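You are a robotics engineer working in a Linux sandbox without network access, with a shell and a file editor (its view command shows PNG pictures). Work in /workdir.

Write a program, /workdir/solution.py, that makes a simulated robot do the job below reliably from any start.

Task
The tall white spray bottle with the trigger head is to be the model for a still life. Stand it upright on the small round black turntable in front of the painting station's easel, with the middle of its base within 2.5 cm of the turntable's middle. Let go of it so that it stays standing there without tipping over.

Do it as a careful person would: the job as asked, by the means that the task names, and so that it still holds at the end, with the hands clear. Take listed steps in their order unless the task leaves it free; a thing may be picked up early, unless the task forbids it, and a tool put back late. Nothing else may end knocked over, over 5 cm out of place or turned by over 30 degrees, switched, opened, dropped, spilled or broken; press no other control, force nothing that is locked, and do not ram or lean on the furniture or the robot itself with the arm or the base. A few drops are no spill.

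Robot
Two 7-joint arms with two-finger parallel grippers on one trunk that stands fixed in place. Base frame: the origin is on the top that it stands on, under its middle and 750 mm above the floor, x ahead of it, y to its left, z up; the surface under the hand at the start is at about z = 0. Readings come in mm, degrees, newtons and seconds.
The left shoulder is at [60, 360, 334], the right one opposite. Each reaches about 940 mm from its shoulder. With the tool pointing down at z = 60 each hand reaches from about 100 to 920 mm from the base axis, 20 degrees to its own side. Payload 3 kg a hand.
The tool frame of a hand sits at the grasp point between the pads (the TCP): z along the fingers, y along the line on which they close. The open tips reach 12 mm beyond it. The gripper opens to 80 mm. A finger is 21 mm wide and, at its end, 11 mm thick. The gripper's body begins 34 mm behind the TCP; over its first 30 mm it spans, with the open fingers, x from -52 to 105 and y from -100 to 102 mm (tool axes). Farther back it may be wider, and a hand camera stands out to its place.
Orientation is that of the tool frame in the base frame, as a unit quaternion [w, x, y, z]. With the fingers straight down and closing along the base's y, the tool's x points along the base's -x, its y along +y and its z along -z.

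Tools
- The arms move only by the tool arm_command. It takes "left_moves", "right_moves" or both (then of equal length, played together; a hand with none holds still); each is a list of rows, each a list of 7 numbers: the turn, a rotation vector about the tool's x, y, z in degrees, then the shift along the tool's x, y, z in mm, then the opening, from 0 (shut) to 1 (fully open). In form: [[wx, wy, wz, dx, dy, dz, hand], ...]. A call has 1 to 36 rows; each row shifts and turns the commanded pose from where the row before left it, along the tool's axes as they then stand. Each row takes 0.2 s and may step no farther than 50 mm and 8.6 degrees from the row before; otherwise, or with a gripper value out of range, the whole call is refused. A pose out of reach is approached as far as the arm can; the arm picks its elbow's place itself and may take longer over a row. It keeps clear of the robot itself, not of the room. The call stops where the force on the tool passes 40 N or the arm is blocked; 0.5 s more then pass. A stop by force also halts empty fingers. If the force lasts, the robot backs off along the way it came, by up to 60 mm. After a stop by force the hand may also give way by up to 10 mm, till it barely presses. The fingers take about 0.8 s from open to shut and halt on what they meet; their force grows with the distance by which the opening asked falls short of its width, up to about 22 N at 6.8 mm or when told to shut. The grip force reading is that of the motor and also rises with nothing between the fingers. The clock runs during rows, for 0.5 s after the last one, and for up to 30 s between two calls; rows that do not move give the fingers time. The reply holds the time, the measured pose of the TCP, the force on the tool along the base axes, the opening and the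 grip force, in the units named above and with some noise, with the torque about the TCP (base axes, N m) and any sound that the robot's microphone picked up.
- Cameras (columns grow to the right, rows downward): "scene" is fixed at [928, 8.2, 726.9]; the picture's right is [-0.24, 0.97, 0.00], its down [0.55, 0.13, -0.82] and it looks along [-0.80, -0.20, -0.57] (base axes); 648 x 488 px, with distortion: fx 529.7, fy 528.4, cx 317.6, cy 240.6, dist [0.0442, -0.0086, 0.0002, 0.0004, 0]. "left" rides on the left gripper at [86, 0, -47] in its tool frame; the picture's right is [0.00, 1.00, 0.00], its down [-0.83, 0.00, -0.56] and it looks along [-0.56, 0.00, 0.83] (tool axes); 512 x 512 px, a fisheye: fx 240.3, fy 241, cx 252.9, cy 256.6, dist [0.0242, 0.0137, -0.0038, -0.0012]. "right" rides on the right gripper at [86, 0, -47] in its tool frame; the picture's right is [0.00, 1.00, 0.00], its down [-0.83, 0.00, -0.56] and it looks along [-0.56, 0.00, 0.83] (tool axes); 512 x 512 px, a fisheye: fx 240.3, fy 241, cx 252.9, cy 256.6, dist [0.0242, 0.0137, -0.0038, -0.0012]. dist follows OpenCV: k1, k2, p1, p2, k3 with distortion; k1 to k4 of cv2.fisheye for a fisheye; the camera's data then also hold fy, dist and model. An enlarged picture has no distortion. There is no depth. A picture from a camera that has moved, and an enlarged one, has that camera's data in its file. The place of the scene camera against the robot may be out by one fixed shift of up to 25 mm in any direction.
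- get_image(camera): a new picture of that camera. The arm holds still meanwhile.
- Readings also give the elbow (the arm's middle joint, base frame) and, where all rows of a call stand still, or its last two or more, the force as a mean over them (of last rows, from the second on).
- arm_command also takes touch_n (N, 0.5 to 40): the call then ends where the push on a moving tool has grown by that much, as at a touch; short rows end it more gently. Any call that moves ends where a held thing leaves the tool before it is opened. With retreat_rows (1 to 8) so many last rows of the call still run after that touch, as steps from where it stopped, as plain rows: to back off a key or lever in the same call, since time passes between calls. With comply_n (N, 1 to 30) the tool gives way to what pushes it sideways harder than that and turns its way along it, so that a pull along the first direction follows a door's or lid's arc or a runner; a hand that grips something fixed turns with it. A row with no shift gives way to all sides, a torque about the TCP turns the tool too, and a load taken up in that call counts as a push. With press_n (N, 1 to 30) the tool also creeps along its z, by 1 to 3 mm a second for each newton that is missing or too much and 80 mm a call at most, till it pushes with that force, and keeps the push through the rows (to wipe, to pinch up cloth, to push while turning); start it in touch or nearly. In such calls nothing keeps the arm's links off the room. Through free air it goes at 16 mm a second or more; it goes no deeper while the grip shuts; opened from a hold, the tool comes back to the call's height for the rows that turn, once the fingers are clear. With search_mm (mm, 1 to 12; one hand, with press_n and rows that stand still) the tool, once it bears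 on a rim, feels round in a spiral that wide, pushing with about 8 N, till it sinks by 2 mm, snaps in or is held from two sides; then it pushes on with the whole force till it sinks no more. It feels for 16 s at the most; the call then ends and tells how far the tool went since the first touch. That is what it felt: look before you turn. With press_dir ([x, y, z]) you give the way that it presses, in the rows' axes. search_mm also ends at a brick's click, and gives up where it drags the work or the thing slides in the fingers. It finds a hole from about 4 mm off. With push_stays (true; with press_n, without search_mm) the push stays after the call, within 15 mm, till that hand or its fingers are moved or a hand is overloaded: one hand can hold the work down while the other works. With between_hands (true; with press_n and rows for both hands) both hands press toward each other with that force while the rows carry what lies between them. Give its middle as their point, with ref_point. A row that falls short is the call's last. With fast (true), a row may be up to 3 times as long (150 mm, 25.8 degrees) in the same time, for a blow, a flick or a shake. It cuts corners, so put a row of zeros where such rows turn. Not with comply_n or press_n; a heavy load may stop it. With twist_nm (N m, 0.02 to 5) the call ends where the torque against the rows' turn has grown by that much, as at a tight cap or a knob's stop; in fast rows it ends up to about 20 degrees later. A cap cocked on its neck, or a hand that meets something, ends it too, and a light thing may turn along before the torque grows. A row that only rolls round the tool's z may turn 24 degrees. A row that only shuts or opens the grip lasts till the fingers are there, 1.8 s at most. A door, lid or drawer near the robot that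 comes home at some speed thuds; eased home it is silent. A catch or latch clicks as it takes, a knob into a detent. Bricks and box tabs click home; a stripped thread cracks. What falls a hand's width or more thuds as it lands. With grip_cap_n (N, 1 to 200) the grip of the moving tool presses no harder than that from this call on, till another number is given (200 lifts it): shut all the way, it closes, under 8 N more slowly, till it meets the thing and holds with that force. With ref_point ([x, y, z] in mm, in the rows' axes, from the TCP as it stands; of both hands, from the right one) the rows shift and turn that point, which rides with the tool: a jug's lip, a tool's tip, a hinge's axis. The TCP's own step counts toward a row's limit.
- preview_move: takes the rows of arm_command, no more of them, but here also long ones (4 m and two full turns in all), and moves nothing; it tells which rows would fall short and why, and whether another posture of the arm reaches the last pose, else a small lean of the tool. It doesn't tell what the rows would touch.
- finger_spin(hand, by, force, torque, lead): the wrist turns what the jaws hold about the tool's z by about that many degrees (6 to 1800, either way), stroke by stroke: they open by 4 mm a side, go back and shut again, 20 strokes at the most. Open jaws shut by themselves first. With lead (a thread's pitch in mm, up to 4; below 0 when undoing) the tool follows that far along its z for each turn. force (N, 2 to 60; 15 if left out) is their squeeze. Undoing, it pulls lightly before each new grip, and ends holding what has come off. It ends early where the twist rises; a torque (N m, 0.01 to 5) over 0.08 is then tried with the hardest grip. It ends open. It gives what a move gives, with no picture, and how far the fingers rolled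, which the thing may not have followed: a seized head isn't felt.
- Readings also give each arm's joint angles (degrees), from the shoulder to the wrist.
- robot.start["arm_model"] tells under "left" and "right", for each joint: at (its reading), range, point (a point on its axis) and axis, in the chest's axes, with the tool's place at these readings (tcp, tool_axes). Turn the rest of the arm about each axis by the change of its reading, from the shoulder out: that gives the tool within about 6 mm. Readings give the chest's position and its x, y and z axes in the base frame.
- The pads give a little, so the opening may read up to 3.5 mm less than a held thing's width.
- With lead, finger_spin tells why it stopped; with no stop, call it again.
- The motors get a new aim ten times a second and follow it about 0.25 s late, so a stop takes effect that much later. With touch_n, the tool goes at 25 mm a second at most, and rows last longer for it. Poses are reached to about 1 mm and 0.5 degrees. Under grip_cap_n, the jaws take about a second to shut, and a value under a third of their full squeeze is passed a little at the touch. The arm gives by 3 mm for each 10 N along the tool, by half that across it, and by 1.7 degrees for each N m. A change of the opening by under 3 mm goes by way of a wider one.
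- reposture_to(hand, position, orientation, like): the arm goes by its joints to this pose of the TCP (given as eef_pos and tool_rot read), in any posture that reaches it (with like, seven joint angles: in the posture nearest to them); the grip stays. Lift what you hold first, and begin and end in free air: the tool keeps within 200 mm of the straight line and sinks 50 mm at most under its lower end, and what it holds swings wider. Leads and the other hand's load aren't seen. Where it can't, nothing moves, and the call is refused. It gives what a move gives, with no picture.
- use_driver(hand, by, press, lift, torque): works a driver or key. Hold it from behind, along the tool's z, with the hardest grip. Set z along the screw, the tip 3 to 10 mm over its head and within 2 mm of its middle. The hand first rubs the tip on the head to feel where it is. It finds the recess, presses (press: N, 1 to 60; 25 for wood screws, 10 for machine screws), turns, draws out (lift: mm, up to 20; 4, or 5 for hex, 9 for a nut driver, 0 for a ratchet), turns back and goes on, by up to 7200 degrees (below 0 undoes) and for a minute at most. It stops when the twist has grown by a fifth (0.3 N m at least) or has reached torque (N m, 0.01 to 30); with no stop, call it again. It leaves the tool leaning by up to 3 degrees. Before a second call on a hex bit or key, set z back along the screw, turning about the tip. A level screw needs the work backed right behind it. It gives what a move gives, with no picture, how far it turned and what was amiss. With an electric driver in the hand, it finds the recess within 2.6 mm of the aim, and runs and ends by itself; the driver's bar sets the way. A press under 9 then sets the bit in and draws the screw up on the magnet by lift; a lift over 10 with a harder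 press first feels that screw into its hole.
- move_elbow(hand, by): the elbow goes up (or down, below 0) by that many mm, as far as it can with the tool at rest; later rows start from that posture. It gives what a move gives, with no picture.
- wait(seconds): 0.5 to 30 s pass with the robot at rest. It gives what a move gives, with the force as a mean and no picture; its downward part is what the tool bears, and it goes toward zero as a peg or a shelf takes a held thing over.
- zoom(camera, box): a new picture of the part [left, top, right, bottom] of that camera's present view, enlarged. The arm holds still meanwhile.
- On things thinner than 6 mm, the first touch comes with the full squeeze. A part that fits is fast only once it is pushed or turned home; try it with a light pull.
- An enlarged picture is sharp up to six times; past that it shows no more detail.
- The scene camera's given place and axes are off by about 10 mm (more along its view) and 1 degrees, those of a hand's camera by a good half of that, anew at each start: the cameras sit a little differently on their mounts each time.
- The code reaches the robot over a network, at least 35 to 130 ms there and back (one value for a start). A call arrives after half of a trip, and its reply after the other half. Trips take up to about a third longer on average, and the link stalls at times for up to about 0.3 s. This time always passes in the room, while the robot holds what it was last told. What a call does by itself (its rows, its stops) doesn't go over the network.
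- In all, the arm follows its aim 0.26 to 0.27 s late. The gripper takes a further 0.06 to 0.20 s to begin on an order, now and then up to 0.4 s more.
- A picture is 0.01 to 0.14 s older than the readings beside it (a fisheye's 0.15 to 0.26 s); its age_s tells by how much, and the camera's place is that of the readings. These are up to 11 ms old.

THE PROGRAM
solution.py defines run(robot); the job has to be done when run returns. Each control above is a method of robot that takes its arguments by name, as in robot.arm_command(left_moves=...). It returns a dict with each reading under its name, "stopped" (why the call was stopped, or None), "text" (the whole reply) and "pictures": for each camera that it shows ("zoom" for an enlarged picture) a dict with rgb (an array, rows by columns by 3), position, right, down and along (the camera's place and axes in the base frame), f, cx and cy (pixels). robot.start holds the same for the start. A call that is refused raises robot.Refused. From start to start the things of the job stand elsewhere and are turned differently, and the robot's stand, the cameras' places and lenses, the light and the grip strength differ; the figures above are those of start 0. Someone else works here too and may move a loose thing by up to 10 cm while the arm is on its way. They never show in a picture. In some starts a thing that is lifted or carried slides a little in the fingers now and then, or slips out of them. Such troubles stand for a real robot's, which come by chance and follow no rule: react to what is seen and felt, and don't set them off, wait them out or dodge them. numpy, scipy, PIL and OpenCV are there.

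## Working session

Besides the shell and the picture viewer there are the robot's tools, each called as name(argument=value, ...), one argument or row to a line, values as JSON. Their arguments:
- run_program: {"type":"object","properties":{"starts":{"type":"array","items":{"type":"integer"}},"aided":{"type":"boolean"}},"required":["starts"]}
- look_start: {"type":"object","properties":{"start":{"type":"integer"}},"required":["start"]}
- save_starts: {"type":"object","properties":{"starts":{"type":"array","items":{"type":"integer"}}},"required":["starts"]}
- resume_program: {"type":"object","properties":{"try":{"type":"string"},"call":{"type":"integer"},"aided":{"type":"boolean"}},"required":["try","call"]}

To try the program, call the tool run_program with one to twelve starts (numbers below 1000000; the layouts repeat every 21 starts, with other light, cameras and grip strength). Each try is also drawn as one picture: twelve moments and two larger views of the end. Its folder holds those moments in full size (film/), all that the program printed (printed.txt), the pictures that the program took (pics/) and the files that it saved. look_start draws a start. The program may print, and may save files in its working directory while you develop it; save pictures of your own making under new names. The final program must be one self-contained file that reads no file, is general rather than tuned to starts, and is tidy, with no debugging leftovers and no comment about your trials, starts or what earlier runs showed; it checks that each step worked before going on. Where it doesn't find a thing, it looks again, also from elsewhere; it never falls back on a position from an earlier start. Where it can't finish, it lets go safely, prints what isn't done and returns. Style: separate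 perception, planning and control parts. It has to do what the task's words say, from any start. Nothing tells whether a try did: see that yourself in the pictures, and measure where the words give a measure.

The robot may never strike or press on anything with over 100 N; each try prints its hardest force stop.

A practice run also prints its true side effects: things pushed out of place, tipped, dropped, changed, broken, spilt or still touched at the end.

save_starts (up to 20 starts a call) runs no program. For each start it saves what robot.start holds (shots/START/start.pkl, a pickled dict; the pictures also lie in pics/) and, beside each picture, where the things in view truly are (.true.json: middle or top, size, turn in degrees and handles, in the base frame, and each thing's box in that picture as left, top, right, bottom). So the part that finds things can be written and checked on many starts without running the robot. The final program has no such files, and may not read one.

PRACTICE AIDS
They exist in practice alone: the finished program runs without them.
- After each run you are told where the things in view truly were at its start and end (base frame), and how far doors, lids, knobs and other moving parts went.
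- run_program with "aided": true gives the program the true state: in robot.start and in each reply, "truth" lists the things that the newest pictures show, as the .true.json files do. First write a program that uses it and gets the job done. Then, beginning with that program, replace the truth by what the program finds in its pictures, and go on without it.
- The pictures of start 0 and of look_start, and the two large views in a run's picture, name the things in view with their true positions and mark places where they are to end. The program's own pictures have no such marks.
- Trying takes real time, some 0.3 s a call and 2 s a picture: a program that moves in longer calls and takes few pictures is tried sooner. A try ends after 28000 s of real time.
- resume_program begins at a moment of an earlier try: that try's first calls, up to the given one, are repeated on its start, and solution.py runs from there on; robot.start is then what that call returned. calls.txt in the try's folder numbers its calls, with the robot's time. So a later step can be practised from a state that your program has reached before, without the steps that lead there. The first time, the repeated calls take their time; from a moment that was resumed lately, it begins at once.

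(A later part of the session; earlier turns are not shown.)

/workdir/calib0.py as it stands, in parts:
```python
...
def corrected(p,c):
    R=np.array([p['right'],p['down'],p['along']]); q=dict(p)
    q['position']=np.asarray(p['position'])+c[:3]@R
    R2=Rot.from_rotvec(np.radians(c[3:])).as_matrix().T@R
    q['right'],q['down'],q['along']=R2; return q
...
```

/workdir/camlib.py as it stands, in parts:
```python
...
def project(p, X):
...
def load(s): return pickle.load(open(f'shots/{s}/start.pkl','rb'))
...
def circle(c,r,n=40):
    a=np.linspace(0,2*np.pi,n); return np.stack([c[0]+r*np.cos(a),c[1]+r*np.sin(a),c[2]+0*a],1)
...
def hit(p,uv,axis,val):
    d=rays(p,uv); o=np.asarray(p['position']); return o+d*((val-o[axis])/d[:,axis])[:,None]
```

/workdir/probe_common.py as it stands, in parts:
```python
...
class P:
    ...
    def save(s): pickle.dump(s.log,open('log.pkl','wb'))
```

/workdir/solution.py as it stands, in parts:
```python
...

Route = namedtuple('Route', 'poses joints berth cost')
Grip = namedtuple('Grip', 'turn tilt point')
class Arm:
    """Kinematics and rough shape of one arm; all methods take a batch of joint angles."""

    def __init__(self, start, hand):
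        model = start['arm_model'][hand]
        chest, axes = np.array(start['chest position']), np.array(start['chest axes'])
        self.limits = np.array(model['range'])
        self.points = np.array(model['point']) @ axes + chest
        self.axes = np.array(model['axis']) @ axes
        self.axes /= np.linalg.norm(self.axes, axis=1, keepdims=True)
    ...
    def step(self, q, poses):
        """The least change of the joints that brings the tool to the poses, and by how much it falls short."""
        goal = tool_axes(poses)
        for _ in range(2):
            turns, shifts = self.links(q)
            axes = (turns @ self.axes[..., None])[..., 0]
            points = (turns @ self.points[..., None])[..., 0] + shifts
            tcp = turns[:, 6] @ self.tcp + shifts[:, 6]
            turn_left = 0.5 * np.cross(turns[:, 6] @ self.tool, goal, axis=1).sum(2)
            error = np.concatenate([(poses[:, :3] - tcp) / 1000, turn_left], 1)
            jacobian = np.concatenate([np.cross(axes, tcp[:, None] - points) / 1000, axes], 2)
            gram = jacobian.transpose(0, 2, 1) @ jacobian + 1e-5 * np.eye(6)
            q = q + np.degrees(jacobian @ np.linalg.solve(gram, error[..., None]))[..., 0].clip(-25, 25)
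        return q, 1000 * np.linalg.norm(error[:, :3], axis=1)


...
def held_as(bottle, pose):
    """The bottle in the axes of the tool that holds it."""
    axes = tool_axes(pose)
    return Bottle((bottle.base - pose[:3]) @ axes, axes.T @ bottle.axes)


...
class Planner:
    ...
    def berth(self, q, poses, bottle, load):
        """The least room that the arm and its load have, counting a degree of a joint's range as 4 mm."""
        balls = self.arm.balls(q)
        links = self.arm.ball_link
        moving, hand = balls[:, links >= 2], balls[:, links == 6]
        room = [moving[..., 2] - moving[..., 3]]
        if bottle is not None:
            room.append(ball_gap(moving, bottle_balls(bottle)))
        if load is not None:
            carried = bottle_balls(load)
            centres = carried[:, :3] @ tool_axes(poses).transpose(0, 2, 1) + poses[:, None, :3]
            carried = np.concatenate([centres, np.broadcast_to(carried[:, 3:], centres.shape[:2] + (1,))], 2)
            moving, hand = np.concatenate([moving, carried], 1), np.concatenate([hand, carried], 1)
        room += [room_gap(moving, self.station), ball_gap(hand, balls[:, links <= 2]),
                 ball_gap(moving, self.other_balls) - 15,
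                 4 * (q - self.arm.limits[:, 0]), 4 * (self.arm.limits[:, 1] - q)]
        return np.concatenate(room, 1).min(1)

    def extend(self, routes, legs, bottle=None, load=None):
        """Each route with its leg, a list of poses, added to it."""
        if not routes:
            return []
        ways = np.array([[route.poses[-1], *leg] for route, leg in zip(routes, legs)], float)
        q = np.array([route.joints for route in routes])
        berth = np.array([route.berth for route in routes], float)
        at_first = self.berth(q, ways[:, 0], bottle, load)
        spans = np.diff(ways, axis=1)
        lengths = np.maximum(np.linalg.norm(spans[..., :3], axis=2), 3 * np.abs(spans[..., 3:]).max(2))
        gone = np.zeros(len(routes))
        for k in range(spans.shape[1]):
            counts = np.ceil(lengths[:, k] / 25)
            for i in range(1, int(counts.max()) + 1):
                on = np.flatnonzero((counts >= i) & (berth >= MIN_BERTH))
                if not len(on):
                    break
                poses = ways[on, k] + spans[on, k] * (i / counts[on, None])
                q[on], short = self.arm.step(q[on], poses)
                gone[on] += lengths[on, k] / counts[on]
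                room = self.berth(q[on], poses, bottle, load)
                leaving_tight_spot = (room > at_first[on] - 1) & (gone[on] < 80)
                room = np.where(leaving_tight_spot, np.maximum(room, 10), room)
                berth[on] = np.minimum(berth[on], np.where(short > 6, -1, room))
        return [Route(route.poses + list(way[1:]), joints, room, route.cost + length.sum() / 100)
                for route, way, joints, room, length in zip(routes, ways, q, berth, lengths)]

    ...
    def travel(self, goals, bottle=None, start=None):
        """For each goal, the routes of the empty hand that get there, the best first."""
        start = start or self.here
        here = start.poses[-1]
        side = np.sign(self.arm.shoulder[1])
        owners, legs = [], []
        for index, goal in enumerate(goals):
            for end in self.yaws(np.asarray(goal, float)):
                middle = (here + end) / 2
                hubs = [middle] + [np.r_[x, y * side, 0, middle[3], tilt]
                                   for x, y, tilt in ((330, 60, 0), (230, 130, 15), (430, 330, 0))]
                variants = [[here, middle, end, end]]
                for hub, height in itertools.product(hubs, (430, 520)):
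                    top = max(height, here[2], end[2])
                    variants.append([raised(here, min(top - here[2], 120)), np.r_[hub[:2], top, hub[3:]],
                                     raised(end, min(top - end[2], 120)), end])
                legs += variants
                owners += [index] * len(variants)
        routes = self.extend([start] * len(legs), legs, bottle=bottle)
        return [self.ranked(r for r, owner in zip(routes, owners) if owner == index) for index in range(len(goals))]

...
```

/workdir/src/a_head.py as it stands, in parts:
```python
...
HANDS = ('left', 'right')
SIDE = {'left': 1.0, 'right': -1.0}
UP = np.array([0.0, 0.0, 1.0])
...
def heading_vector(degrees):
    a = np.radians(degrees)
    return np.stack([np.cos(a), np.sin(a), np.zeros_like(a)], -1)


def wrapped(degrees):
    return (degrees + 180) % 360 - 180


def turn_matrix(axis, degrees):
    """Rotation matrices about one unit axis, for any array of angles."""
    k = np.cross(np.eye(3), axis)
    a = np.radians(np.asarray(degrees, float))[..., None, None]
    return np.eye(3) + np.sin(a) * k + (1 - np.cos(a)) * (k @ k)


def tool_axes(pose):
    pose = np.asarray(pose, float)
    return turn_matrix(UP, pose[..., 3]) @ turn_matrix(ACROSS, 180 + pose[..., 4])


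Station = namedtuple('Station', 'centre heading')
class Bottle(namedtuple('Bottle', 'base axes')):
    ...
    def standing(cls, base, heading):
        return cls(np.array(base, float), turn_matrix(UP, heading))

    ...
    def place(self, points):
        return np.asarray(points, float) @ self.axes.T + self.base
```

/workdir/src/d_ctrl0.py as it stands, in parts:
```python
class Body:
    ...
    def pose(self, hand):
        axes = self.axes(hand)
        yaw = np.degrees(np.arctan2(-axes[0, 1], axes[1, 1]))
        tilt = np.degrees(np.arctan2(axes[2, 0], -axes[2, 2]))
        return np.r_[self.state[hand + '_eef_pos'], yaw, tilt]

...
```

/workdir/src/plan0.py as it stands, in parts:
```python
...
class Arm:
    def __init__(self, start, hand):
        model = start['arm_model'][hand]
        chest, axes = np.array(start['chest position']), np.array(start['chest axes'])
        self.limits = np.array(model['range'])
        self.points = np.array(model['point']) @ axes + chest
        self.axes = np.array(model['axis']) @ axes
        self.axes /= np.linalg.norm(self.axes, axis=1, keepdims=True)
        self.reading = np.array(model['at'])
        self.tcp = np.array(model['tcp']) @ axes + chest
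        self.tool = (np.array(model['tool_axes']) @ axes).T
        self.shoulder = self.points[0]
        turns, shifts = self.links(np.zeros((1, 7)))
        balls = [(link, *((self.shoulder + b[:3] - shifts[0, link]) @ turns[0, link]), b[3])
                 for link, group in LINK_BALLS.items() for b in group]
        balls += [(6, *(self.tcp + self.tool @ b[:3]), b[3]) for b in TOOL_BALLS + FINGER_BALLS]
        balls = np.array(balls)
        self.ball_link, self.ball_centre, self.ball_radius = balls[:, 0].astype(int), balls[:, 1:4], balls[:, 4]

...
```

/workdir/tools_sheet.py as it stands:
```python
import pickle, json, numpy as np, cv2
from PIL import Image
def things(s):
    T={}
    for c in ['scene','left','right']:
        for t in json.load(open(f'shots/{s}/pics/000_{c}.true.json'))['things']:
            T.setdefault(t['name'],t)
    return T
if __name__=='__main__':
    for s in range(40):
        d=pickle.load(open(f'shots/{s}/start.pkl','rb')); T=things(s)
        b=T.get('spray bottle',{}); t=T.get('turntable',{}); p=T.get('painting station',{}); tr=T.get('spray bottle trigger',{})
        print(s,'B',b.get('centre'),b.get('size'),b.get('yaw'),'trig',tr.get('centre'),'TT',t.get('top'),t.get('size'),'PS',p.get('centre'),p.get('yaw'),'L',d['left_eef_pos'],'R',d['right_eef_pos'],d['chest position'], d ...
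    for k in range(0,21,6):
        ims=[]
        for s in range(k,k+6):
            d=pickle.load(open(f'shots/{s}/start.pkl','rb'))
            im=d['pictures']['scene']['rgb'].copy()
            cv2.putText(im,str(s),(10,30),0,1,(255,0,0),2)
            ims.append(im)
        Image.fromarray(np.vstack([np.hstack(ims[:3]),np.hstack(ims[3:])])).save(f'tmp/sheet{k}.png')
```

View /workdir/tmp/v.png

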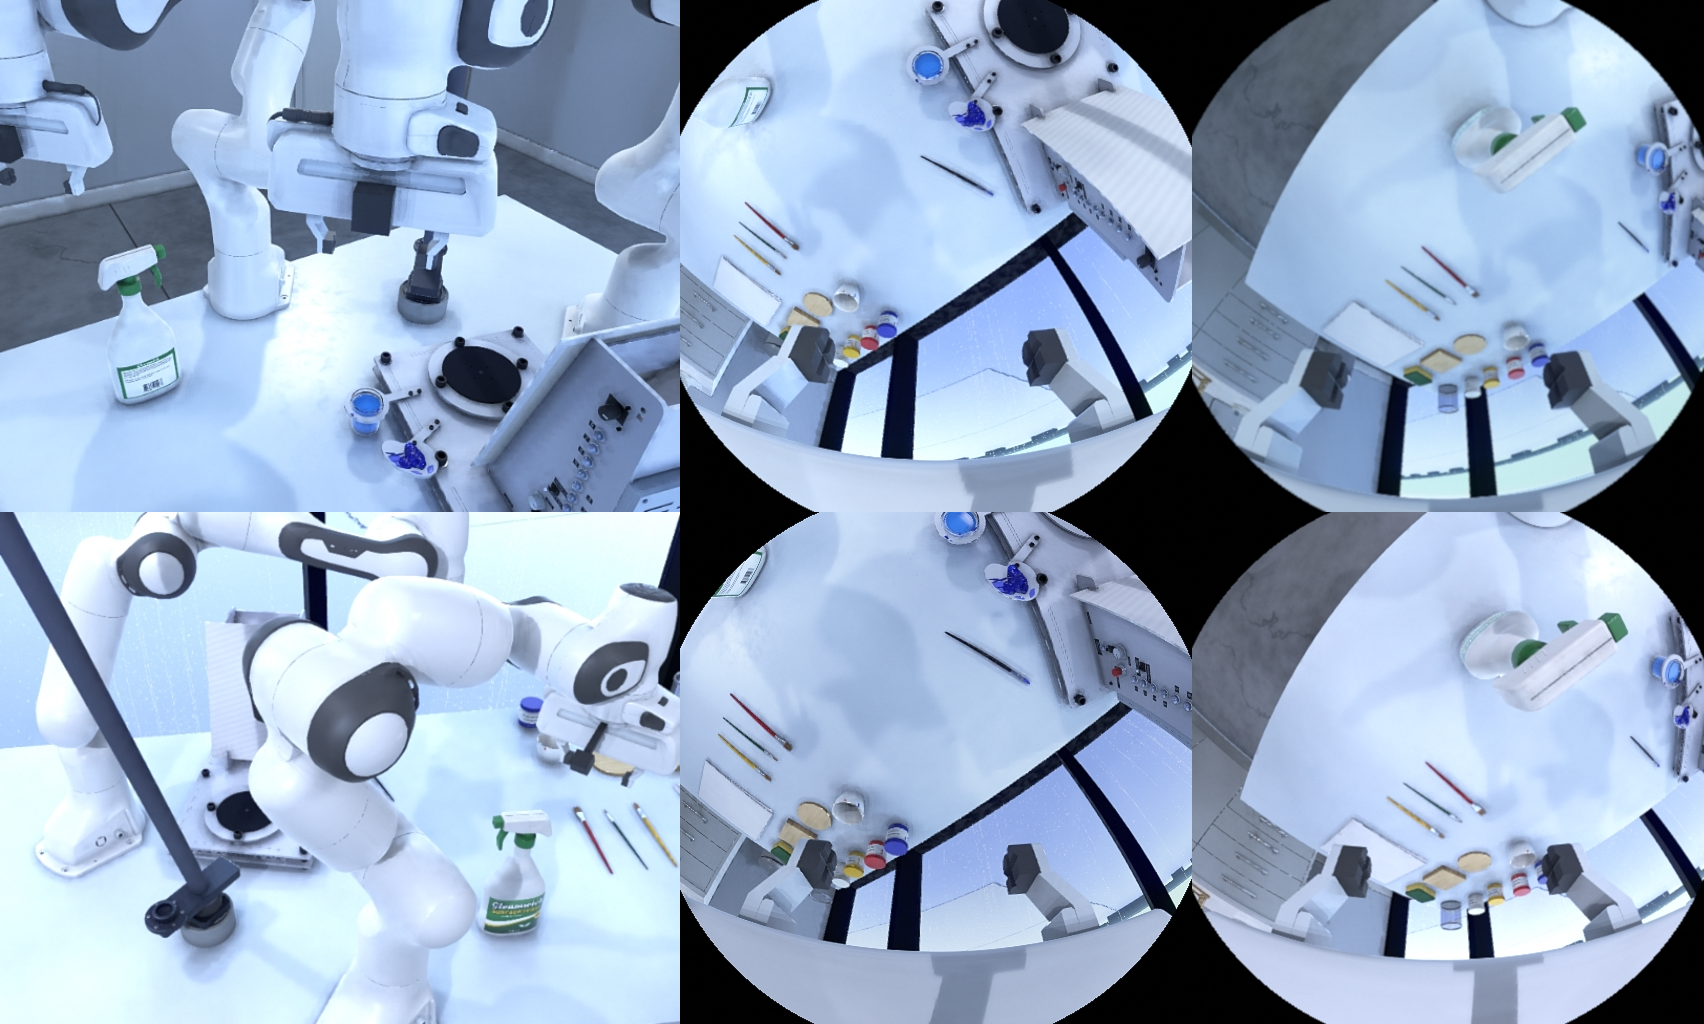

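```bash
cd /workdir; python - <<'E'
from camlib import *
from tools_sheet import things
d=load(0); p=d['pictures']['left']
for uv in [(200,318),(300,262),(370,232)]:
    X=hit(p,[uv],2,0)[0]; print(X, (X[:2]-[225,109])@[.7071,.7071])
d=load(21); p=d['pictures']['left']
for uv in [(200,355),(300,285),(400,228)]:
    X=hit(p,[uv],2,0)[0]; print(X, (X[:2]-[225,109])@[.7071,.7071])
E
cat > src/c_plan.py <<'E'


# ---------------------------------------------------------------- planning

# Balls (x, y, z, radius) round the right arm stretched upright, from its shoulder; the left arm is its mirror image.
LINK_BALLS = {
    0: [(0, -65, 0, 62), (0, 0, -130, 62)],
    1: [(0, 65, 0, 62), (0, 30, 70, 58), (0, 0, 130, 58), (0, 0, 185, 58)],
    2: [(0, 0, 240, 58), (45, 35, 285, 55), (82, 55, 316, 56)],
    3: [(82, -55, 316, 56), (45, -30, 355, 55), (0, 0, 400, 58)],
    4: [(0, 0, 460, 58), (0, 25, 510, 52), (0, 70, 565, 38), (0, 85, 625, 38), (0, 75, 700, 54)],
    5: [(0, 0, 700, 54), (-88, 0, 660, 54), (-88, 0, 715, 56), (-45, 0, 700, 54)],
}
TOOL_BALLS = [(0, 0, -135, 52), (-45, -45, -125, 36), (86, 0, -50, 26), (52, 0, -78, 18), (-34, 0, -62, 28),
              (0, 60, -105, 24), (0, 46, 0, 15), (0, -46, 0, 15), (0, 54, -22, 16), (0, -54, -22, 16),
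              *[(0, y, -66, 37) for y in (-72, -36, 0, 36, 72)]]
BOTTLE_BALLS = np.array([(-40, 0, 13, 13), (40, 0, 13, 13), (0, 0, 145, 33), (0, 0, 185, 20), (0, 0, 218, 19),
                         (42, 0, 218, 15), (-26, 0, 247, 20), (8, 0, 254, 18), (42, 0, 256, 18),
                         *[(x, 0, z, 30) for x in (-24, 0, 24) for z in (30, 68, 105)]], float)
# Boxes as (lowest corner, highest corner).
ROBOT_BOXES = [((-120, -30, 0), (65, 30, 112)), ((-46, -46, 0), (46, 46, 60)),
               ((-100, 268, 0), (140, 452, 30)), ((-100, -452, 0), (140, -268, 30)),
               ((-75, 285, 0), (128, 435, 150)), ((-75, -435, 0), (128, -285, 150))]
STATION_BOXES = [((-110, -150, -65), (355, 150, 0)), ((-86, -86, -65), (86, 86, 10)),
                 ((-36, -236, -65), (36, -150, 2)), ((75, -215, -65), (160, -150, 2)),
                 ((138, -118, -65), (355, 118, 70)), ((172, -118, -65), (355, 118, 190)),
                 ((203, -118, -65), (355, 118, 305))]
POLE_AXIS = np.array([-0.196, 0.0, 0.981])
POLE_RADIUS = 18
WALL_SKEW, WALL_BEHIND = 15, 350
CLUTTER_HEIGHT = 70
UNSEEN_HEIGHT = 390

WIDE_BERTH = 35
MIN_BERTH = 3
STAND_OFF = 85
SET_DOWN_FROM = 35

Route = namedtuple('Route', 'poses joints berth cost')
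Grip = namedtuple('Grip', 'turn tilt point way_in cost')
Plan = namedtuple('Plan', 'hand grip approach cost')


class Arm:
    """Kinematics and rough shape of one arm; all methods take a batch of joint angles."""

    def __init__(self, start, hand):
        model = start['arm_model'][hand]
        chest, axes = np.array(start['chest position']), np.array(start['chest axes'])
        self.hand = hand
        self.limits = np.array(model['range'])
        self.points = np.array(model['point']) @ axes + chest
        self.axes = np.array(model['axis']) @ axes
        self.axes /= np.linalg.norm(self.axes, axis=1, keepdims=True)
        self.reading = np.array(model['at'])
        self.tcp = np.array(model['tcp']) @ axes + chest
        self.tool = (np.array(model['tool_axes']) @ axes).T
        mirror = np.array([1, -SIDE[hand], 1])
        turns, shifts = self.links(np.zeros((1, 7)))
        balls = [(link, *((self.points[0] + mirror * b[:3] - shifts[0, link]) @ turns[0, link]), b[3])
                 for link, group in LINK_BALLS.items() for b in group]
        balls += [(6, *(self.tcp + self.tool @ (mirror * b[:3])), b[3]) for b in TOOL_BALLS]
        balls = np.array(balls)
        self.ball_link, self.ball_centre, self.ball_radius = balls[:, 0].astype(int), balls[:, 1:4], balls[:, 4]

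    def links(self, q):
        turn, shift = np.eye(3)[None], np.zeros((1, 3))
        turns, shifts = [], []
        for i in range(7):
            joint = turn_matrix(self.axes[i], q[:, i] - self.reading[i])
            shift = shift + (turn @ (self.points[i] - joint @ self.points[i])[..., None])[..., 0]
            turn = turn @ joint
            turns.append(turn)
            shifts.append(shift)
        return np.stack(turns, 1), np.stack(shifts, 1)

    def balls(self, q):
        turns, shifts = self.links(q)
        centres = (turns[:, self.ball_link] @ self.ball_centre[..., None])[..., 0] + shifts[:, self.ball_link]
        return with_radii(centres, self.ball_radius)

    def step(self, q, poses):
        """The least change of the joints that brings the tool to the poses, and by how much it falls short."""
        goal = tool_axes(poses)
        for _ in range(2):
            turns, shifts = self.links(q)
            axes = (turns @ self.axes[..., None])[..., 0]
            points = (turns @ self.points[..., None])[..., 0] + shifts
            tcp = turns[:, 6] @ self.tcp + shifts[:, 6]
            turn_left = 0.5 * np.cross(turns[:, 6] @ self.tool, goal, axis=1).sum(2)
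            error = np.concatenate([(poses[:, :3] - tcp) / 1000, turn_left], 1)
            jacobian = np.concatenate([np.cross(axes, tcp[:, None] - points) / 1000, axes], 2)
            gram = jacobian.transpose(0, 2, 1) @ jacobian + 1e-5 * np.eye(6)
            q = q + np.degrees(jacobian @ np.linalg.solve(gram, error[..., None]))[..., 0].clip(-25, 25)
        return q, 1000 * np.linalg.norm(error[:, :3], axis=1)


def with_radii(centres, radii):
    return np.concatenate([centres, np.broadcast_to(radii[:, None], centres.shape[:-1] + (1,))], -1)


def box_gap(centres, boxes):
    squared = np.inf
    for low, high in boxes:
        squared = np.minimum(squared, sum((centres[..., i].clip(low[i], high[i]) - centres[..., i]) ** 2
                                          for i in range(3)))
    return np.sqrt(squared)


def ball_gap(balls, others):
    squared = ((balls[..., :3] ** 2).sum(-1)[..., None] + (others[..., :3] ** 2).sum(-1)[..., None, :]
               - 2 * balls[..., :3] @ np.swapaxes(others[..., :3], -1, -2))
    return (np.sqrt(squared.clip(min=0)) - others[..., None, :, 3]).min(-1) - balls[..., 3]


def bottle_balls(bottle):
    return with_radii(bottle.place(BOTTLE_BALLS[:, :3]), BOTTLE_BALLS[:, 3])


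def room_gap(balls, station):
    """How far each ball is from the robot's stand, the painting station and the wall behind it."""
    centres = balls[..., :3]
    gap = np.linalg.norm(np.cross(centres, POLE_AXIS), axis=-1) - POLE_RADIUS
    gap = np.minimum(gap, box_gap(centres, ROBOT_BOXES))
    if station is None:
        return np.minimum(gap, np.maximum(centres[..., 2] - UNSEEN_HEIGHT, 200 - centres[..., 0])) - balls[..., 3]
    offsets = centres - station.centre
    gap = np.minimum(gap, box_gap(offsets @ turn_matrix(UP, station.heading), STATION_BOXES))
    return np.minimum(gap, WALL_BEHIND - offsets @ heading_vector(station.heading + WALL_SKEW)) - balls[..., 3]


def shifted(pose, by):
    return np.r_[pose[:3] + by, pose[3:]]


def neck_grips():
    """Level grips round the neck, under the head, from either flank and with the camera above or below."""
    for flank, bearing in itertools.product((1, -1), (90, 105, 75, 120)):
        point = NECK_HEIGHT * UP - heading_vector(flank * bearing) * (6 if bearing < 110 else 3)
        for turn, tilt, cost in ((0, 90, 0), (180, -84, 6)):
            yield Grip(flank * bearing + turn, tilt, point, 'level', cost + abs(bearing - 90) / 5)


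def head_grips():
    """Grips across the head from above; they need less room than those round the neck, but hold by friction alone."""
    for turn, lean in ((0, 0), (0, -15), (0, 14), (0, 24), (180, 0), (180, -15), (180, 14), (180, -30), (180, 24)):
        point = HEAD_HEIGHT * UP + np.array([0.2, 0, 0.2]) * max(lean - 4, 0)
        yield Grip(turn, lean if turn == 0 else -lean, point, 'above', abs(lean) / 5)


def grip_pose(bottle, grip):
    return np.r_[bottle.place(grip.point), bottle.heading + grip.turn, grip.tilt]


def way_out(pose, grip):
    """The shift that takes the open fingers off the bottle."""
    if grip.way_in == 'above':
        return STAND_OFF * UP
    return STAND_OFF * np.sign(grip.tilt) * heading_vector(pose[3])


def held_as(bottle, pose):
    """The bottle in the axes of the tool that holds it."""
    axes = tool_axes(pose)
    return Bottle((bottle.base - pose[:3]) @ axes, axes.T @ bottle.axes)


def ranked(routes):
    return sorted((route for route in routes if route.berth >= MIN_BERTH), key=lambda route: route.cost)


class Planner:
    """Finds routes for one hand, by trying many random ones, while the other arm stands still."""

    def __init__(self, arm, joints, pose, other_balls, station, random):
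        self.arm, self.other_balls, self.station, self.random = arm, other_balls, station, random
        self.here = Route([np.array(pose)], np.array(joints), WIDE_BERTH, 0.0)

    def room(self, q, poses, bottle, load):
        """The least room that the arm and its load have, counting a degree of a joint's range as 4 mm."""
        balls = self.arm.balls(q)
        links = self.arm.ball_link
        moving, hand = balls[:, links >= 2], balls[:, links == 6]
        room = [moving[..., 2] - moving[..., 3] - CLUTTER_HEIGHT * (np.hypot(moving[..., 0], moving[..., 1]) > 550)]
        if bottle is not None:
            room.append(ball_gap(moving, bottle_balls(bottle)))
        if load is not None:
            carried = bottle_balls(load)
            carried = with_radii(carried[:, :3] @ tool_axes(poses).transpose(0, 2, 1) + poses[:, None, :3], carried[:, 3])
            moving, hand = np.concatenate([moving, carried], 1), np.concatenate([hand, carried], 1)
        room += [room_gap(moving, self.station), ball_gap(hand, balls[:, links <= 2]),
                 ball_gap(moving, self.other_balls) - 12,
                 4 * (q - self.arm.limits[:, 0]), 4 * (self.arm.limits[:, 1] - q)]
        return np.concatenate(room, 1).min(1)

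    def extend(self, routes, legs, bottle=None, load=None):
        """Each route with its leg, a list of poses, added to it."""
        if not routes:
            return []
        ways = np.array([[route.poses[-1], *leg] for route, leg in zip(routes, legs)], float)
        q = np.array([route.joints for route in routes])
        berth = np.array([route.berth for route in routes], float)
        cost = np.array([route.cost for route in routes])
        spans = np.diff(ways, axis=1)
        lengths = np.maximum(np.linalg.norm(spans[..., :3], axis=2), 3 * np.abs(spans[..., 3:]).max(2))
        counts = np.ceil(lengths / 25).clip(min=1)
        ends = counts.cumsum(1)
        at_first = self.room(q, ways[:, 0], bottle, load)
        for i in itertools.count(1):
            on = np.flatnonzero((ends[:, -1] >= i) & (berth >= MIN_BERTH))
            if not len(on):
                break
            k = (ends[on] < i).sum(1)
            poses = ways[on, k + 1] - spans[on, k] * ((ends[on, k] - i) / counts[on, k])[:, None]
            moved, short = self.arm.step(q[on], poses)
            room = self.room(moved, poses, bottle, load)
            leaving_tight_spot = (room > at_first[on] - 1) & (i <= 6)
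            room = np.where(leaving_tight_spot, room.clip(min=10), room)
            berth[on] = np.minimum(berth[on], np.where(short > 6, -1, room))
            cost[on] += (lengths[on, k] / counts[on, k] / 100 + np.abs(moved - q[on]).max(1) / 40
                         + 6 * (1 - room / WIDE_BERTH).clip(min=0) ** 2)
            q[on] = moved
        return [Route(route.poses + list(way[1:]), *rest) for route, way, *rest in zip(routes, ways, q, berth, cost)]

    def detour(self, here, goal):
        """A random way to the goal, by a hub and a last stop above and behind it."""
        random = self.random
        turn = wrapped(goal[3] - here[3])
        if abs(turn) > 40 and random.random() < abs(turn) / 360:
            turn -= 360 * np.sign(turn)
        goal = np.r_[goal[:3], here[3] + turn, goal[4]]
        wide = random.random()
        first = shifted(here, wide * random.uniform(0, 150) * UP * (here[2] < 450))
        last = shifted(goal, wide * (random.uniform(0, 250) * UP * (goal[2] < 450)
                                     - random.uniform(0, 120) * tool_axes(goal)[:, 2]))
        shares = 0.5 + wide * random.uniform(-0.5, 0.5, 3)
        hub = first + (last - first) * shares[[0, 0, 0, 1, 2]] + wide * random.normal(0, [160, 160, 70, 15, 15])
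        return [first, hub, last, goal]

    def travel(self, goals, bottle=None, tries=60):
        """For each goal, the routes of the empty hand that get there, the best first."""
        legs = [self.detour(self.here.poses[0], goal) for goal in goals for _ in range(tries)]
        routes = self.extend([self.here] * len(legs), legs, bottle=bottle)
        return [ranked(routes[i:i + tries]) for i in range(0, len(routes), tries)]

    def lift_and_cross(self, here, load, spot):
        """A random way that lifts the held bottle and ends with it just above the spot."""
        random = self.random
        wide = random.random()
        end = np.r_[0, 0, 0, here[3] + random.uniform(-150, 150), here[4]]
        end[:3] = spot + SET_DOWN_FROM * UP - tool_axes(end) @ load.base
        up = np.r_[here[:2], max(end[2], here[2] + SET_DOWN_FROM), here[3:]]
        higher = max(wide * random.uniform(-60, 80), 0)
        way = [up]
        for share, spread in ((random.uniform(0, 0.4), 70), (random.uniform(0.4, 0.8), 90)):
            via = up + (end - up) * share
            via[:4] += wide * random.normal(0, [spread, spread, 0, 25]) + [0, 0, higher, 0]
            way.append(via)
        return way + [end]

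    def carry(self, start, load, grip, spots, tries):
        """Routes that bring the held bottle over one of the spots and leave a way to set it down, the best first."""
        legs = [self.lift_and_cross(start.poses[-1], load, spot) for spot in spots for _ in range(tries)]
        routes = ranked(self.extend([start] * len(legs), legs, load=load))[:30]
        downs = [shifted(route.poses[-1], -SET_DOWN_FROM * UP) for route in routes]
        ends = self.extend(routes, [[down, shifted(down, way_out(down, grip))] for down in downs])
        return ranked(route._replace(berth=end.berth, cost=end.cost) for route, end in zip(routes, ends))

    def fetch(self, bottle, grips, spots, tries):
        """Plans to take the bottle to one of the spots, each with its route to a pose just before the grip."""
        holds = [grip_pose(bottle, grip) for grip in grips]
        goals = [shifted(hold, way_out(hold, grip)) for hold, grip in zip(holds, grips)]
        reached = []
        for grip, hold, routes in zip(grips, holds, self.travel(goals, bottle, tries)):
            routes = routes[:12]
            inserted = ranked(self.extend(routes, [[np.r_[hold[:3], route.poses[-1][3:]]] for route in routes]))
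            reached += [(grip, route) for i, route in enumerate(inserted)
                        if all(np.abs(route.joints - other.joints).max() > 25 for other in inserted[:i])]
        plans = []
        for grip, route in sorted(reached, key=lambda pair: pair[0].cost + pair[1].cost):
            if plans and grip.cost + route.cost + 8 > min(plan.cost for plan in plans):
                break
            for best in self.carry(route, held_as(bottle, route.poses[-1]), grip, spots, 2 * tries // len(spots))[:1]:
                plans.append(Plan(self.arm.hand, grip, route.poses[:-1], grip.cost + best.cost))
                self.last = best
        return plans
E
cat >> src/a_head.py <<'E'


NECK_HEIGHT = 195
HEAD_HEIGHT = 254
E
cat > test_plan.py <<'E'
import sys,time
exec(open('src/a_head.py').read()+open('src/c_plan.py').read())
from camlib import load
from tools_sheet import things
np.set_printoptions(precision=0,suppress=True,linewidth=200)
rng=np.random.default_rng(0)
def WATCH(h): return np.array([270,330*SIDE[h],540,-35*SIDE[h],15.])
def planner(st,h,station,q,p,qo):
    o='left' if h=='right' else 'right'
    return Planner(Arm(st,h),q,p,Arm(st,o).balls(np.array([qo]))[0],station,rng)
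def setup(s):
    st=load(s); T=things(s); b=T['spray bottle']; hd=b['yaw']+180
    bottle=Bottle.standing(np.r_[b['centre'][:2],0]-3*heading_vector(hd),hd)
    station=Station(np.array(T['turntable']['top']),T['painting station']['yaw']+90)
    sur={}
    for h in HANDS:
        pl=Planner(Arm(st,h),st[h+'_joint angles'],np.r_[st[h+'_eef_pos'],0,0],np.array([[0,0,5000.,1]]),station,rng)
        sur[h]=pl.extend([pl.here],[[np.r_[st[h+'_eef_pos'][:2],520,0,0],WATCH(h)]])[0]
    return st,bottle,station,sur
if __name__=='__main__':
  for s in map(int,sys.argv[2:]):
    st,bottle,station,sur=setup(s)
    for h in HANDS:
        o='left' if h=='right' else 'right'; t=time.time()
        pl=planner(st,h,station,sur[h].joints,sur[h].poses[-1],sur[o].joints)
        f=sorted(pl.fetch(bottle,list(neck_grips()),[station.centre],int(sys.argv[1])),key=lambda p:p.cost)
        print(s,bottle.base[:2],h,round(sur[h].berth),round(time.time()-t,1),[(round(x.cost),x.grip.turn,x.grip.tilt) for x in f[:4]],flush=True)
E
export OMP_NUM_THREADS=1; (python test_plan.py 60 0 1 2 3 4 5 6 7 8 9 10 > tmp/nf1.txt 2>&1 & python test_plan.py 60 11 12 13 14 15 16 17 18 19 20 > tmp/nf2.txt 2>&1; wait); cat tmp/nf1.txt tmp/nf2.txt
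```

```text
[ 9.58036815e+02 -2.15900848e+02 -5.68434189e-14] 288.5929419754924
[744.90850394  66.43910043   0.        ] 337.53249105194516
[655.03732367 237.00140403   0.        ] 394.58918435510566
[1133.30882541 -268.14942414    0.        ] 375.5828126378907
[838.0301701    5.01907291   0.        ] 359.94871973322427
[6.85620819e+02 2.12924887e+02 5.68434189e-14] 399.19026905866247
0 [ 334. -431.] left 35 7.9 [(25, -90, 90), (28, -75, 90)]
0 [ 334. -431.] right 35 8.6 [(20, -90, 90), (23, -75, 90), (23, -105, 90), (24, 105, 90)]
1 [  13. -152.] left 35 5.2 []
1 [  13. -152.] right 35 6.1 [(30, 105, -84), (32, 105, -84), (47, 90, -84)]
2 [ 186. -262.] left 35 5.9 [(23, -90, 90), (25, -75, 90)]
2 [ 186. -262.] right 35 6.7 [(20, -90, 90), (24, -75, 90), (25, -105, 90)]
3 [ 35. 140.] left 35 3.8 [(21, -105, 90)]
3 [ 35. 140.] right 35 6.0 [(27, -105, 90), (30, -120, 90)]
4 [ -14. -186.] left 35 4.8 []
4 [ -14. -186.] right 35 6.1 [(74, 105, 90)]
5 [214. 127.] left 35 3.7 [(18, -75, 90)]
5 [214. 127.] right 35 4.5 [(23, -120, 90), (24, -75, 90)]
6 [ 213. -243.] left 24 4.7 [(21, -90, 90)]
6 [ 213. -243.] right 35 6.1 [(18, -90, 90), (21, -105, 90), (22, -75, 90)]
7 [108. -60.] left 35 9.5 [(27, -90, 90), (29, -75, 90), (30, -105, 90), (34, 90, -84)]
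7 [108. -60.] right 35 7.6 [(27, -90, 90), (29, -105, 90), (32, -75, 90), (32, -120, 90)]
8 [144. -30.] left 35 4.8 [(17, -90, 90)]
8 [144. -30.] right 35 5.7 [(19, -90, 90), (20, -105, 90)]
9 [  57. -152.] left 35 6.9 [(25, -75, 90)]
9 [  57. -152.] right 35 6.4 [(23, -75, 90)]
10 [102. -59.] left 35 9.8 [(30, -90, 90), (31, -75, 90), (32, -105, 90), (37, 90, -84)]
10 [102. -59.] right 35 9.9 [(29, -90, 90), (31, -105, 90), (33, -75, 90), (34, -120, 90)]
11 [ -19. -193.] left 35 4.9 []
11 [ -19. -193.] right 18 6.3 []
12 [ 172. -141.] left 35 6.6 [(18, -90, 90)]
12 [ 172. -141.] right 35 5.4 [(18, -90, 90), (20, -105, 90)]
13 [  83. -180.] left 35 5.3 []
13 [  83. -180.] right 35 7.2 [(29, 90, -84), (32, -75, 90), (34, 105, -84), (50, 90, -84)]
14 [-109.  -82.] left 35 4.7 []
14 [-109.  -82.] right 10 5.3 []
15 [  41. -186.] left 35 5.8 []
15 [  41. -186.] right 35 9.6 [(31, 105, -84), (42, 105, -84), (46, 105, -84)]
16 [110. -91.] left 35 5.8 [(19, -90, 90)]
16 [110. -91.] right 35 4.9 [(18, -90, 90), (23, -105, 90)]
17 [131. -36.] left 35 4.3 [(19, -75, 90)]
17 [131. -36.] right 20 4.8 [(20, -105, 90), (22, -75, 90)]
18 [109. -46.] left 35 8.4 [(26, -90, 90), (28, -75, 90), (29, -105, 90), (33, 90, -84)]
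18 [109. -46.] right 35 12.0 [(25, -90, 90), (29, -105, 90), (29, -75, 90), (32, -120, 90)]
19 [ 247. -323.] left 35 4.1 [(26, -75, 90)]
19 [ 247. -323.] right 35 5.0 [(18, -90, 90), (22, -105, 90), (22, -75, 90)]
20 [170.   8.] left 35 5.1 [(16, -90, 90)]
20 [170.   8.] right 30 5.1 [(19, -90, 90), (20, -105, 90)]
```

```bash
cd /workdir; cat > test_plan2.py <<'E'
from test_plan import *
for s in map(int,sys.argv[2:]):
    st,bottle,station,sur=setup(s)
    for h in HANDS:
        o='left' if h=='right' else 'right'; t=time.time()
        pl=planner(st,h,station,sur[h].joints,sur[h].poses[-1],sur[o].joints)
        spots=[np.array([x,y,0.]) for x,y in ((170,-130),(170,130),(190,0))]
        f=sorted(pl.fetch(bottle,list(head_grips()),spots,int(sys.argv[1])),key=lambda p:p.cost)
        print(s,bottle.base[:2],h,round(sur[h].berth),round(time.time()-t,1),[(round(x.cost),x.grip.turn,x.grip.tilt) for x in f[:4]],flush=True)
E
export OMP_NUM_THREADS=1; (python test_plan2.py 100 4 11 14 > tmp/nf1.txt 2>&1 & python test_plan.py 400 4 11 14 > tmp/nf2.txt 2>&1; wait); cat tmp/nf1.txt tmp/nf2.txt
python - <<'E'
from camlib import *
ims=[]
for s,cam in ((0,'left'),(21,'left'),(7,'left'),(7,'right')):
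    d=load(s); p=d['pictures'][cam]
    from tools_sheet import things
    T=things(s); c=np.array(T['turntable']['top']); h=np.radians(T['painting station']['yaw']+105)
    u,v=np.meshgrid(np.arange(-100,500,1.5),np.arange(-500,250,1.5))
    X=np.stack([c[0]+u*np.cos(h)-v*np.sin(h),c[1]+u*np.sin(h)+v*np.cos(h),0*u],-1)
    uv=project(p,X.reshape(-1,3)).reshape(*u.shape,2).astype(np.float32)
    im=cv2.remap(p['rgb'],uv[...,0],uv[...,1],cv2.INTER_LINEAR)
    for x in (300,350,400): cv2.line(im,(int((x+100)/1.5),0),(int((x+100)/1.5),500),(255,0,0),1)
    ims.append(im)
Image.fromarray(np.hstack(ims)).save('tmp/v.png')
E
```

```text
4 [ -14. -186.] left 35 3.1 []
4 [ -14. -186.] right 35 4.9 [(22, 180, -24)]
11 [ -19. -193.] left 35 5.9 []
11 [ -19. -193.] right 18 4.3 [(24, 180, -24)]
14 [-109.  -82.] left 35 3.6 []
14 [-109.  -82.] right 10 4.4 [(62, 0, -15)]
4 [ -14. -186.] left 35 31.7 []
4 [ -14. -186.] right 35 26.8 [(45, 75, 90), (53, 90, 90), (69, 105, 90)]
11 [ -19. -193.] left 35 23.8 []
11 [ -19. -193.] right 18 30.0 [(53, 90, 90)]
14 [-109.  -82.] left 35 27.8 []
14 [-109.  -82.] right 10 26.4 []
```

View /workdir/tmp/v.png

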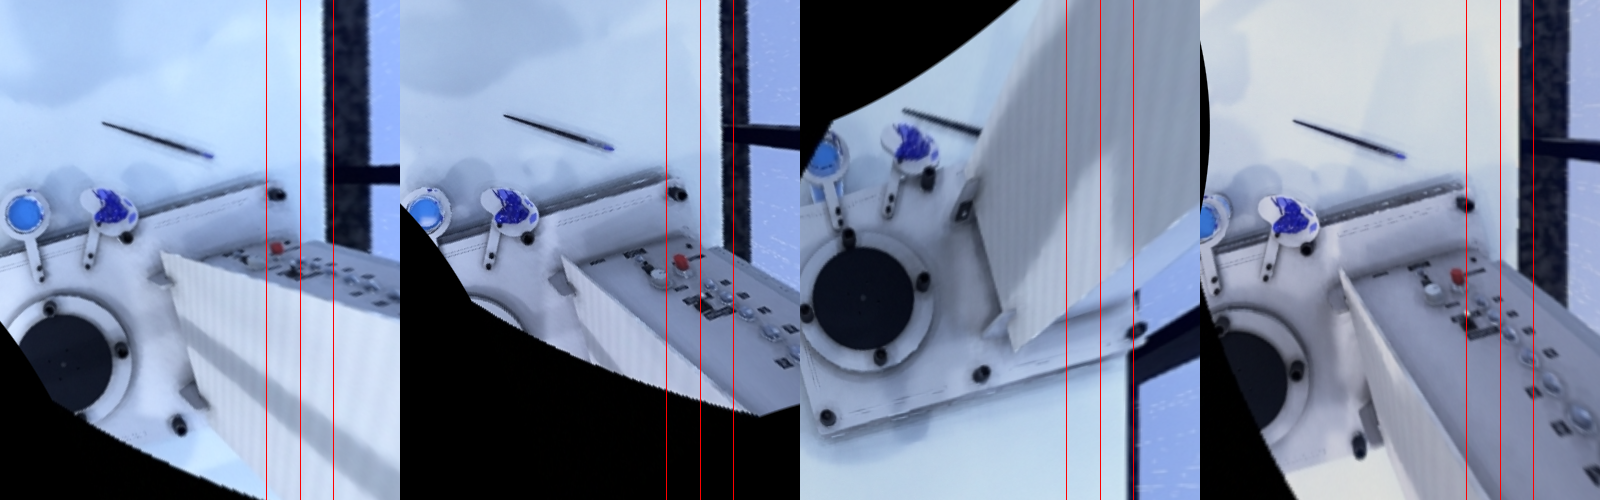

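```bash
cd /workdir; sed -i 's/WALL_SKEW, WALL_BEHIND = 15, 350/WALL_SKEW, WALL_BEHIND = 15, 375/' src/c_plan.py; cat > calview.py <<'E'
from test_plan import *
from camlib import project, circle
from calib0 import corrected
np.set_printoptions(precision=2,suppress=True)
def cam(pose):
    R=tool_axes(pose); return dict(position=pose[:3]+R@[86,0,-47],right=R@[0,1,0],down=R@[-.829,0,-.559],along=R@[-.559,0,.829],f=240,cx=256,cy=256,model='fisheye',dist=[.024,.0137,-.0038,-.001])
def info(pose,c):
    p=cam(pose)
    uv0=project(p,circle(c,65,25)[:-1]); t=np.roll(uv0,-1,0)-np.roll(uv0,1,0); n=t[:,::-1]*[1,-1]; n/=np.linalg.norm(n,axis=1,keepdims=True)
    if (np.hypot(*(uv0-256).T)>245).any() or uv0[:,1].max()>310: return None
    J=[]
    for i in range(10):
        x=np.zeros(10); x[i]=.01
        J.append(((project(corrected(p,x[:6]),circle(c+x[6:9],65,25)[:-1])-uv0)*n).sum(1)/.01+(i==9))
    J=np.array(J).T/0.3; return J.T@J
def look(station,l,side):
    return np.r_[station.centre+turn_matrix(UP,station.heading)@[l[0],l[1]*side,l[2]],station.heading+l[3]*side,l[4]]
st=Station(np.array([436,118,65.]),-15)
prior=np.diag(1/np.array([5,5,8,.6,.6,.6,50,50,1,.3])**2)
def score(ls):
    out=0
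    for h in HANDS:
        H=prior+info(WATCH(h),st.centre)
        for l in ls:
            i=info(look(st,l,SIDE[h]),st.centre)
            if i is None: return 1e9,None
            H=H+i
        sd=np.sqrt(np.diag(np.linalg.inv(H))); out+=(sd[:3]**2).sum()+((sd[3:6]*7)**2).sum()+(sd[6:8]**2).sum()
    return out,sd
if __name__=='__main__':
    print(score([]))
    res=[]
    for k in range(2500):
        ls=[np.round([rng.uniform(-200,0),rng.uniform(-50,200),rng.uniform(200,420),rng.uniform(-100,100),rng.uniform(0,50)],-1) for _ in range(2)]
        s,sd=score(ls)
        if sd is not None: res.append((s,ls,sd))
    res.sort(key=lambda r:r[0])
    for r in res[:6]+[res[len(res)//2]]: print(r)
    for ls in ([(-60,80,250,-90,10),(-60,60,260,60,40)],[(-80,120,260,-80,10),(-40,40,260,70,45)]): print(score(ls))
E
OMP_NUM_THREADS=1 python calview.py
```

```text
Traceback (most recent call last):
  File "/workdir/calview.py", line 31, in <module>
    print(score([]))
          ~~~~~^^^^
  File "/workdir/calview.py", line 23, in score
    H=prior+info(WATCH(h),st.centre)
      ~~~~~^~~~~~~~~~~~~~~~~~~~~~~~~
TypeError: unsupported operand type(s) for +: 'float' and 'NoneType'
```

```bash
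cd /workdir; python - <<'E'
s=open('calview.py').read()
s=s.replace("def WATCH","def WATCH0").replace("st=Station(","def WATCH(h): return np.array([270,330*SIDE[h],540,-50*SIDE[h],5.])\nfor h in HANDS: print(project(cam(WATCH(h)),[[436,118,65],[436,218,65],[436,-182,65],[225,109,65],[0,-180,200],[-109,-79,200],[332,-429,200],[35,143,200]]))\nst=Station(")
s=s.replace("uv0[:,1].max()>310","uv0[:,1].max()>330")
open('calview.py','w').write(s)
E
OMP_NUM_THREADS=1 python calview.py
```

```text
[[252.55 274.99]
 [278.16 249.24]
 [194.28 332.77]
 [184.06 230.57]
 [ 53.32 282.59]
 [ 28.81 231.85]
 [128.06 379.06]
 [ 97.09 189.  ]]
[[307.52 322.73]
 [323.01 337.95]
 [243.39 258.87]
 [364.73 284.72]
 [420.84 163.03]
 [471.25 177.53]
 [188.41 164.03]
 [446.78 281.63]]Traceback (most recent call last):
  File "/workdir/calview.py", line 33, in <module>
    print(score([]))
          ~~~~~^^^^
  File "/workdir/calview.py", line 25, in score
    H=prior+info(WATCH(h),st.centre)
      ~~~~~^~~~~~~~~~~~~~~~~~~~~~~~~
TypeError: unsupported operand type(s) for +: 'float' and 'NoneType'
```

```bash
cd /workdir; sed -i 's/540,-50\*SIDE\[h\],5\./540,-65*SIDE[h],-10./' calview.py; OMP_NUM_THREADS=1 python calview.py
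```

```text
[[279.66 218.61]
 [299.58 187.81]
 [236.35 285.63]
 [200.19 191.76]
 [ 91.83 277.16]
 [ 54.23 240.5 ]
 [184.51 343.16]
 [101.13 181.42]]
[[268.26 274.18]
 [279.45 291.51]
 [219.92 199.4 ]
 [332.06 251.86]
 [425.37 159.58]
 [465.92 189.38]
 [188.1   91.98]
 [409.96 273.09]]
(np.float64(541.2927102590282), array([4.98, 4.69, 6.71, 0.42, 0.5 , 0.51, 8.72, 9.96, 1.  , 0.23]))
(np.float64(9.27408008495409), [array([-140.,  -40.,  350.,  -80.,    0.]), array([-70., 190., 210.,  50.,  10.])], array([0.68, 0.81, 1.03, 0.06, 0.08, 0.08, 0.4 , 0.26, 0.99, 0.06]))
(np.float64(9.87115415599137), [array([-130.,  160.,  280.,   40.,   10.]), array([-90., -40., 230., -40.,   0.])], array([0.72, 0.85, 0.98, 0.08, 0.05, 0.11, 0.36, 0.45, 0.99, 0.06]))
(np.float64(12.40048839184496), [array([-90.,  50., 250.,  90.,  30.]), array([-30., -40., 240., -50.,   0.])], array([0.8 , 0.46, 1.12, 0.06, 0.08, 0.2 , 0.26, 0.32, 0.99, 0.06]))
(np.float64(12.663663428315301), [array([-90., 130., 270.,  60.,   0.]), array([-70., 160., 240., -70.,   0.])], array([0.51, 0.59, 1.2 , 0.05, 0.06, 0.19, 0.43, 0.53, 0.99, 0.08]))
(np.float64(13.380148054012261), [array([-80., 170., 210.,  30.,  10.]), array([-110.,  -40.,  410.,  -60.,    0.])], array([0.79, 1.19, 1.02, 0.09, 0.09, 0.08, 0.57, 0.4 , 0.99, 0.05]))
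(np.float64(13.845017527076713), [array([-120.,  110.,  230.,   70.,   40.]), array([-190.,  -40.,  210., -100.,    0.])], array([0.44, 0.63, 1.19, 0.08, 0.04, 0.18, 0.2 , 0.73, 0.99, 0.05]))
(np.float64(29.043788727142), [array([-10., -40., 220., -30.,  10.]), array([-50., -10., 280., -70.,  30.])], array([1.11, 1.52, 1.24, 0.13, 0.06, 0.33, 0.86, 0.73, 0.96, 0.08]))
(1000000000.0, None)
(1000000000.0, None)
```

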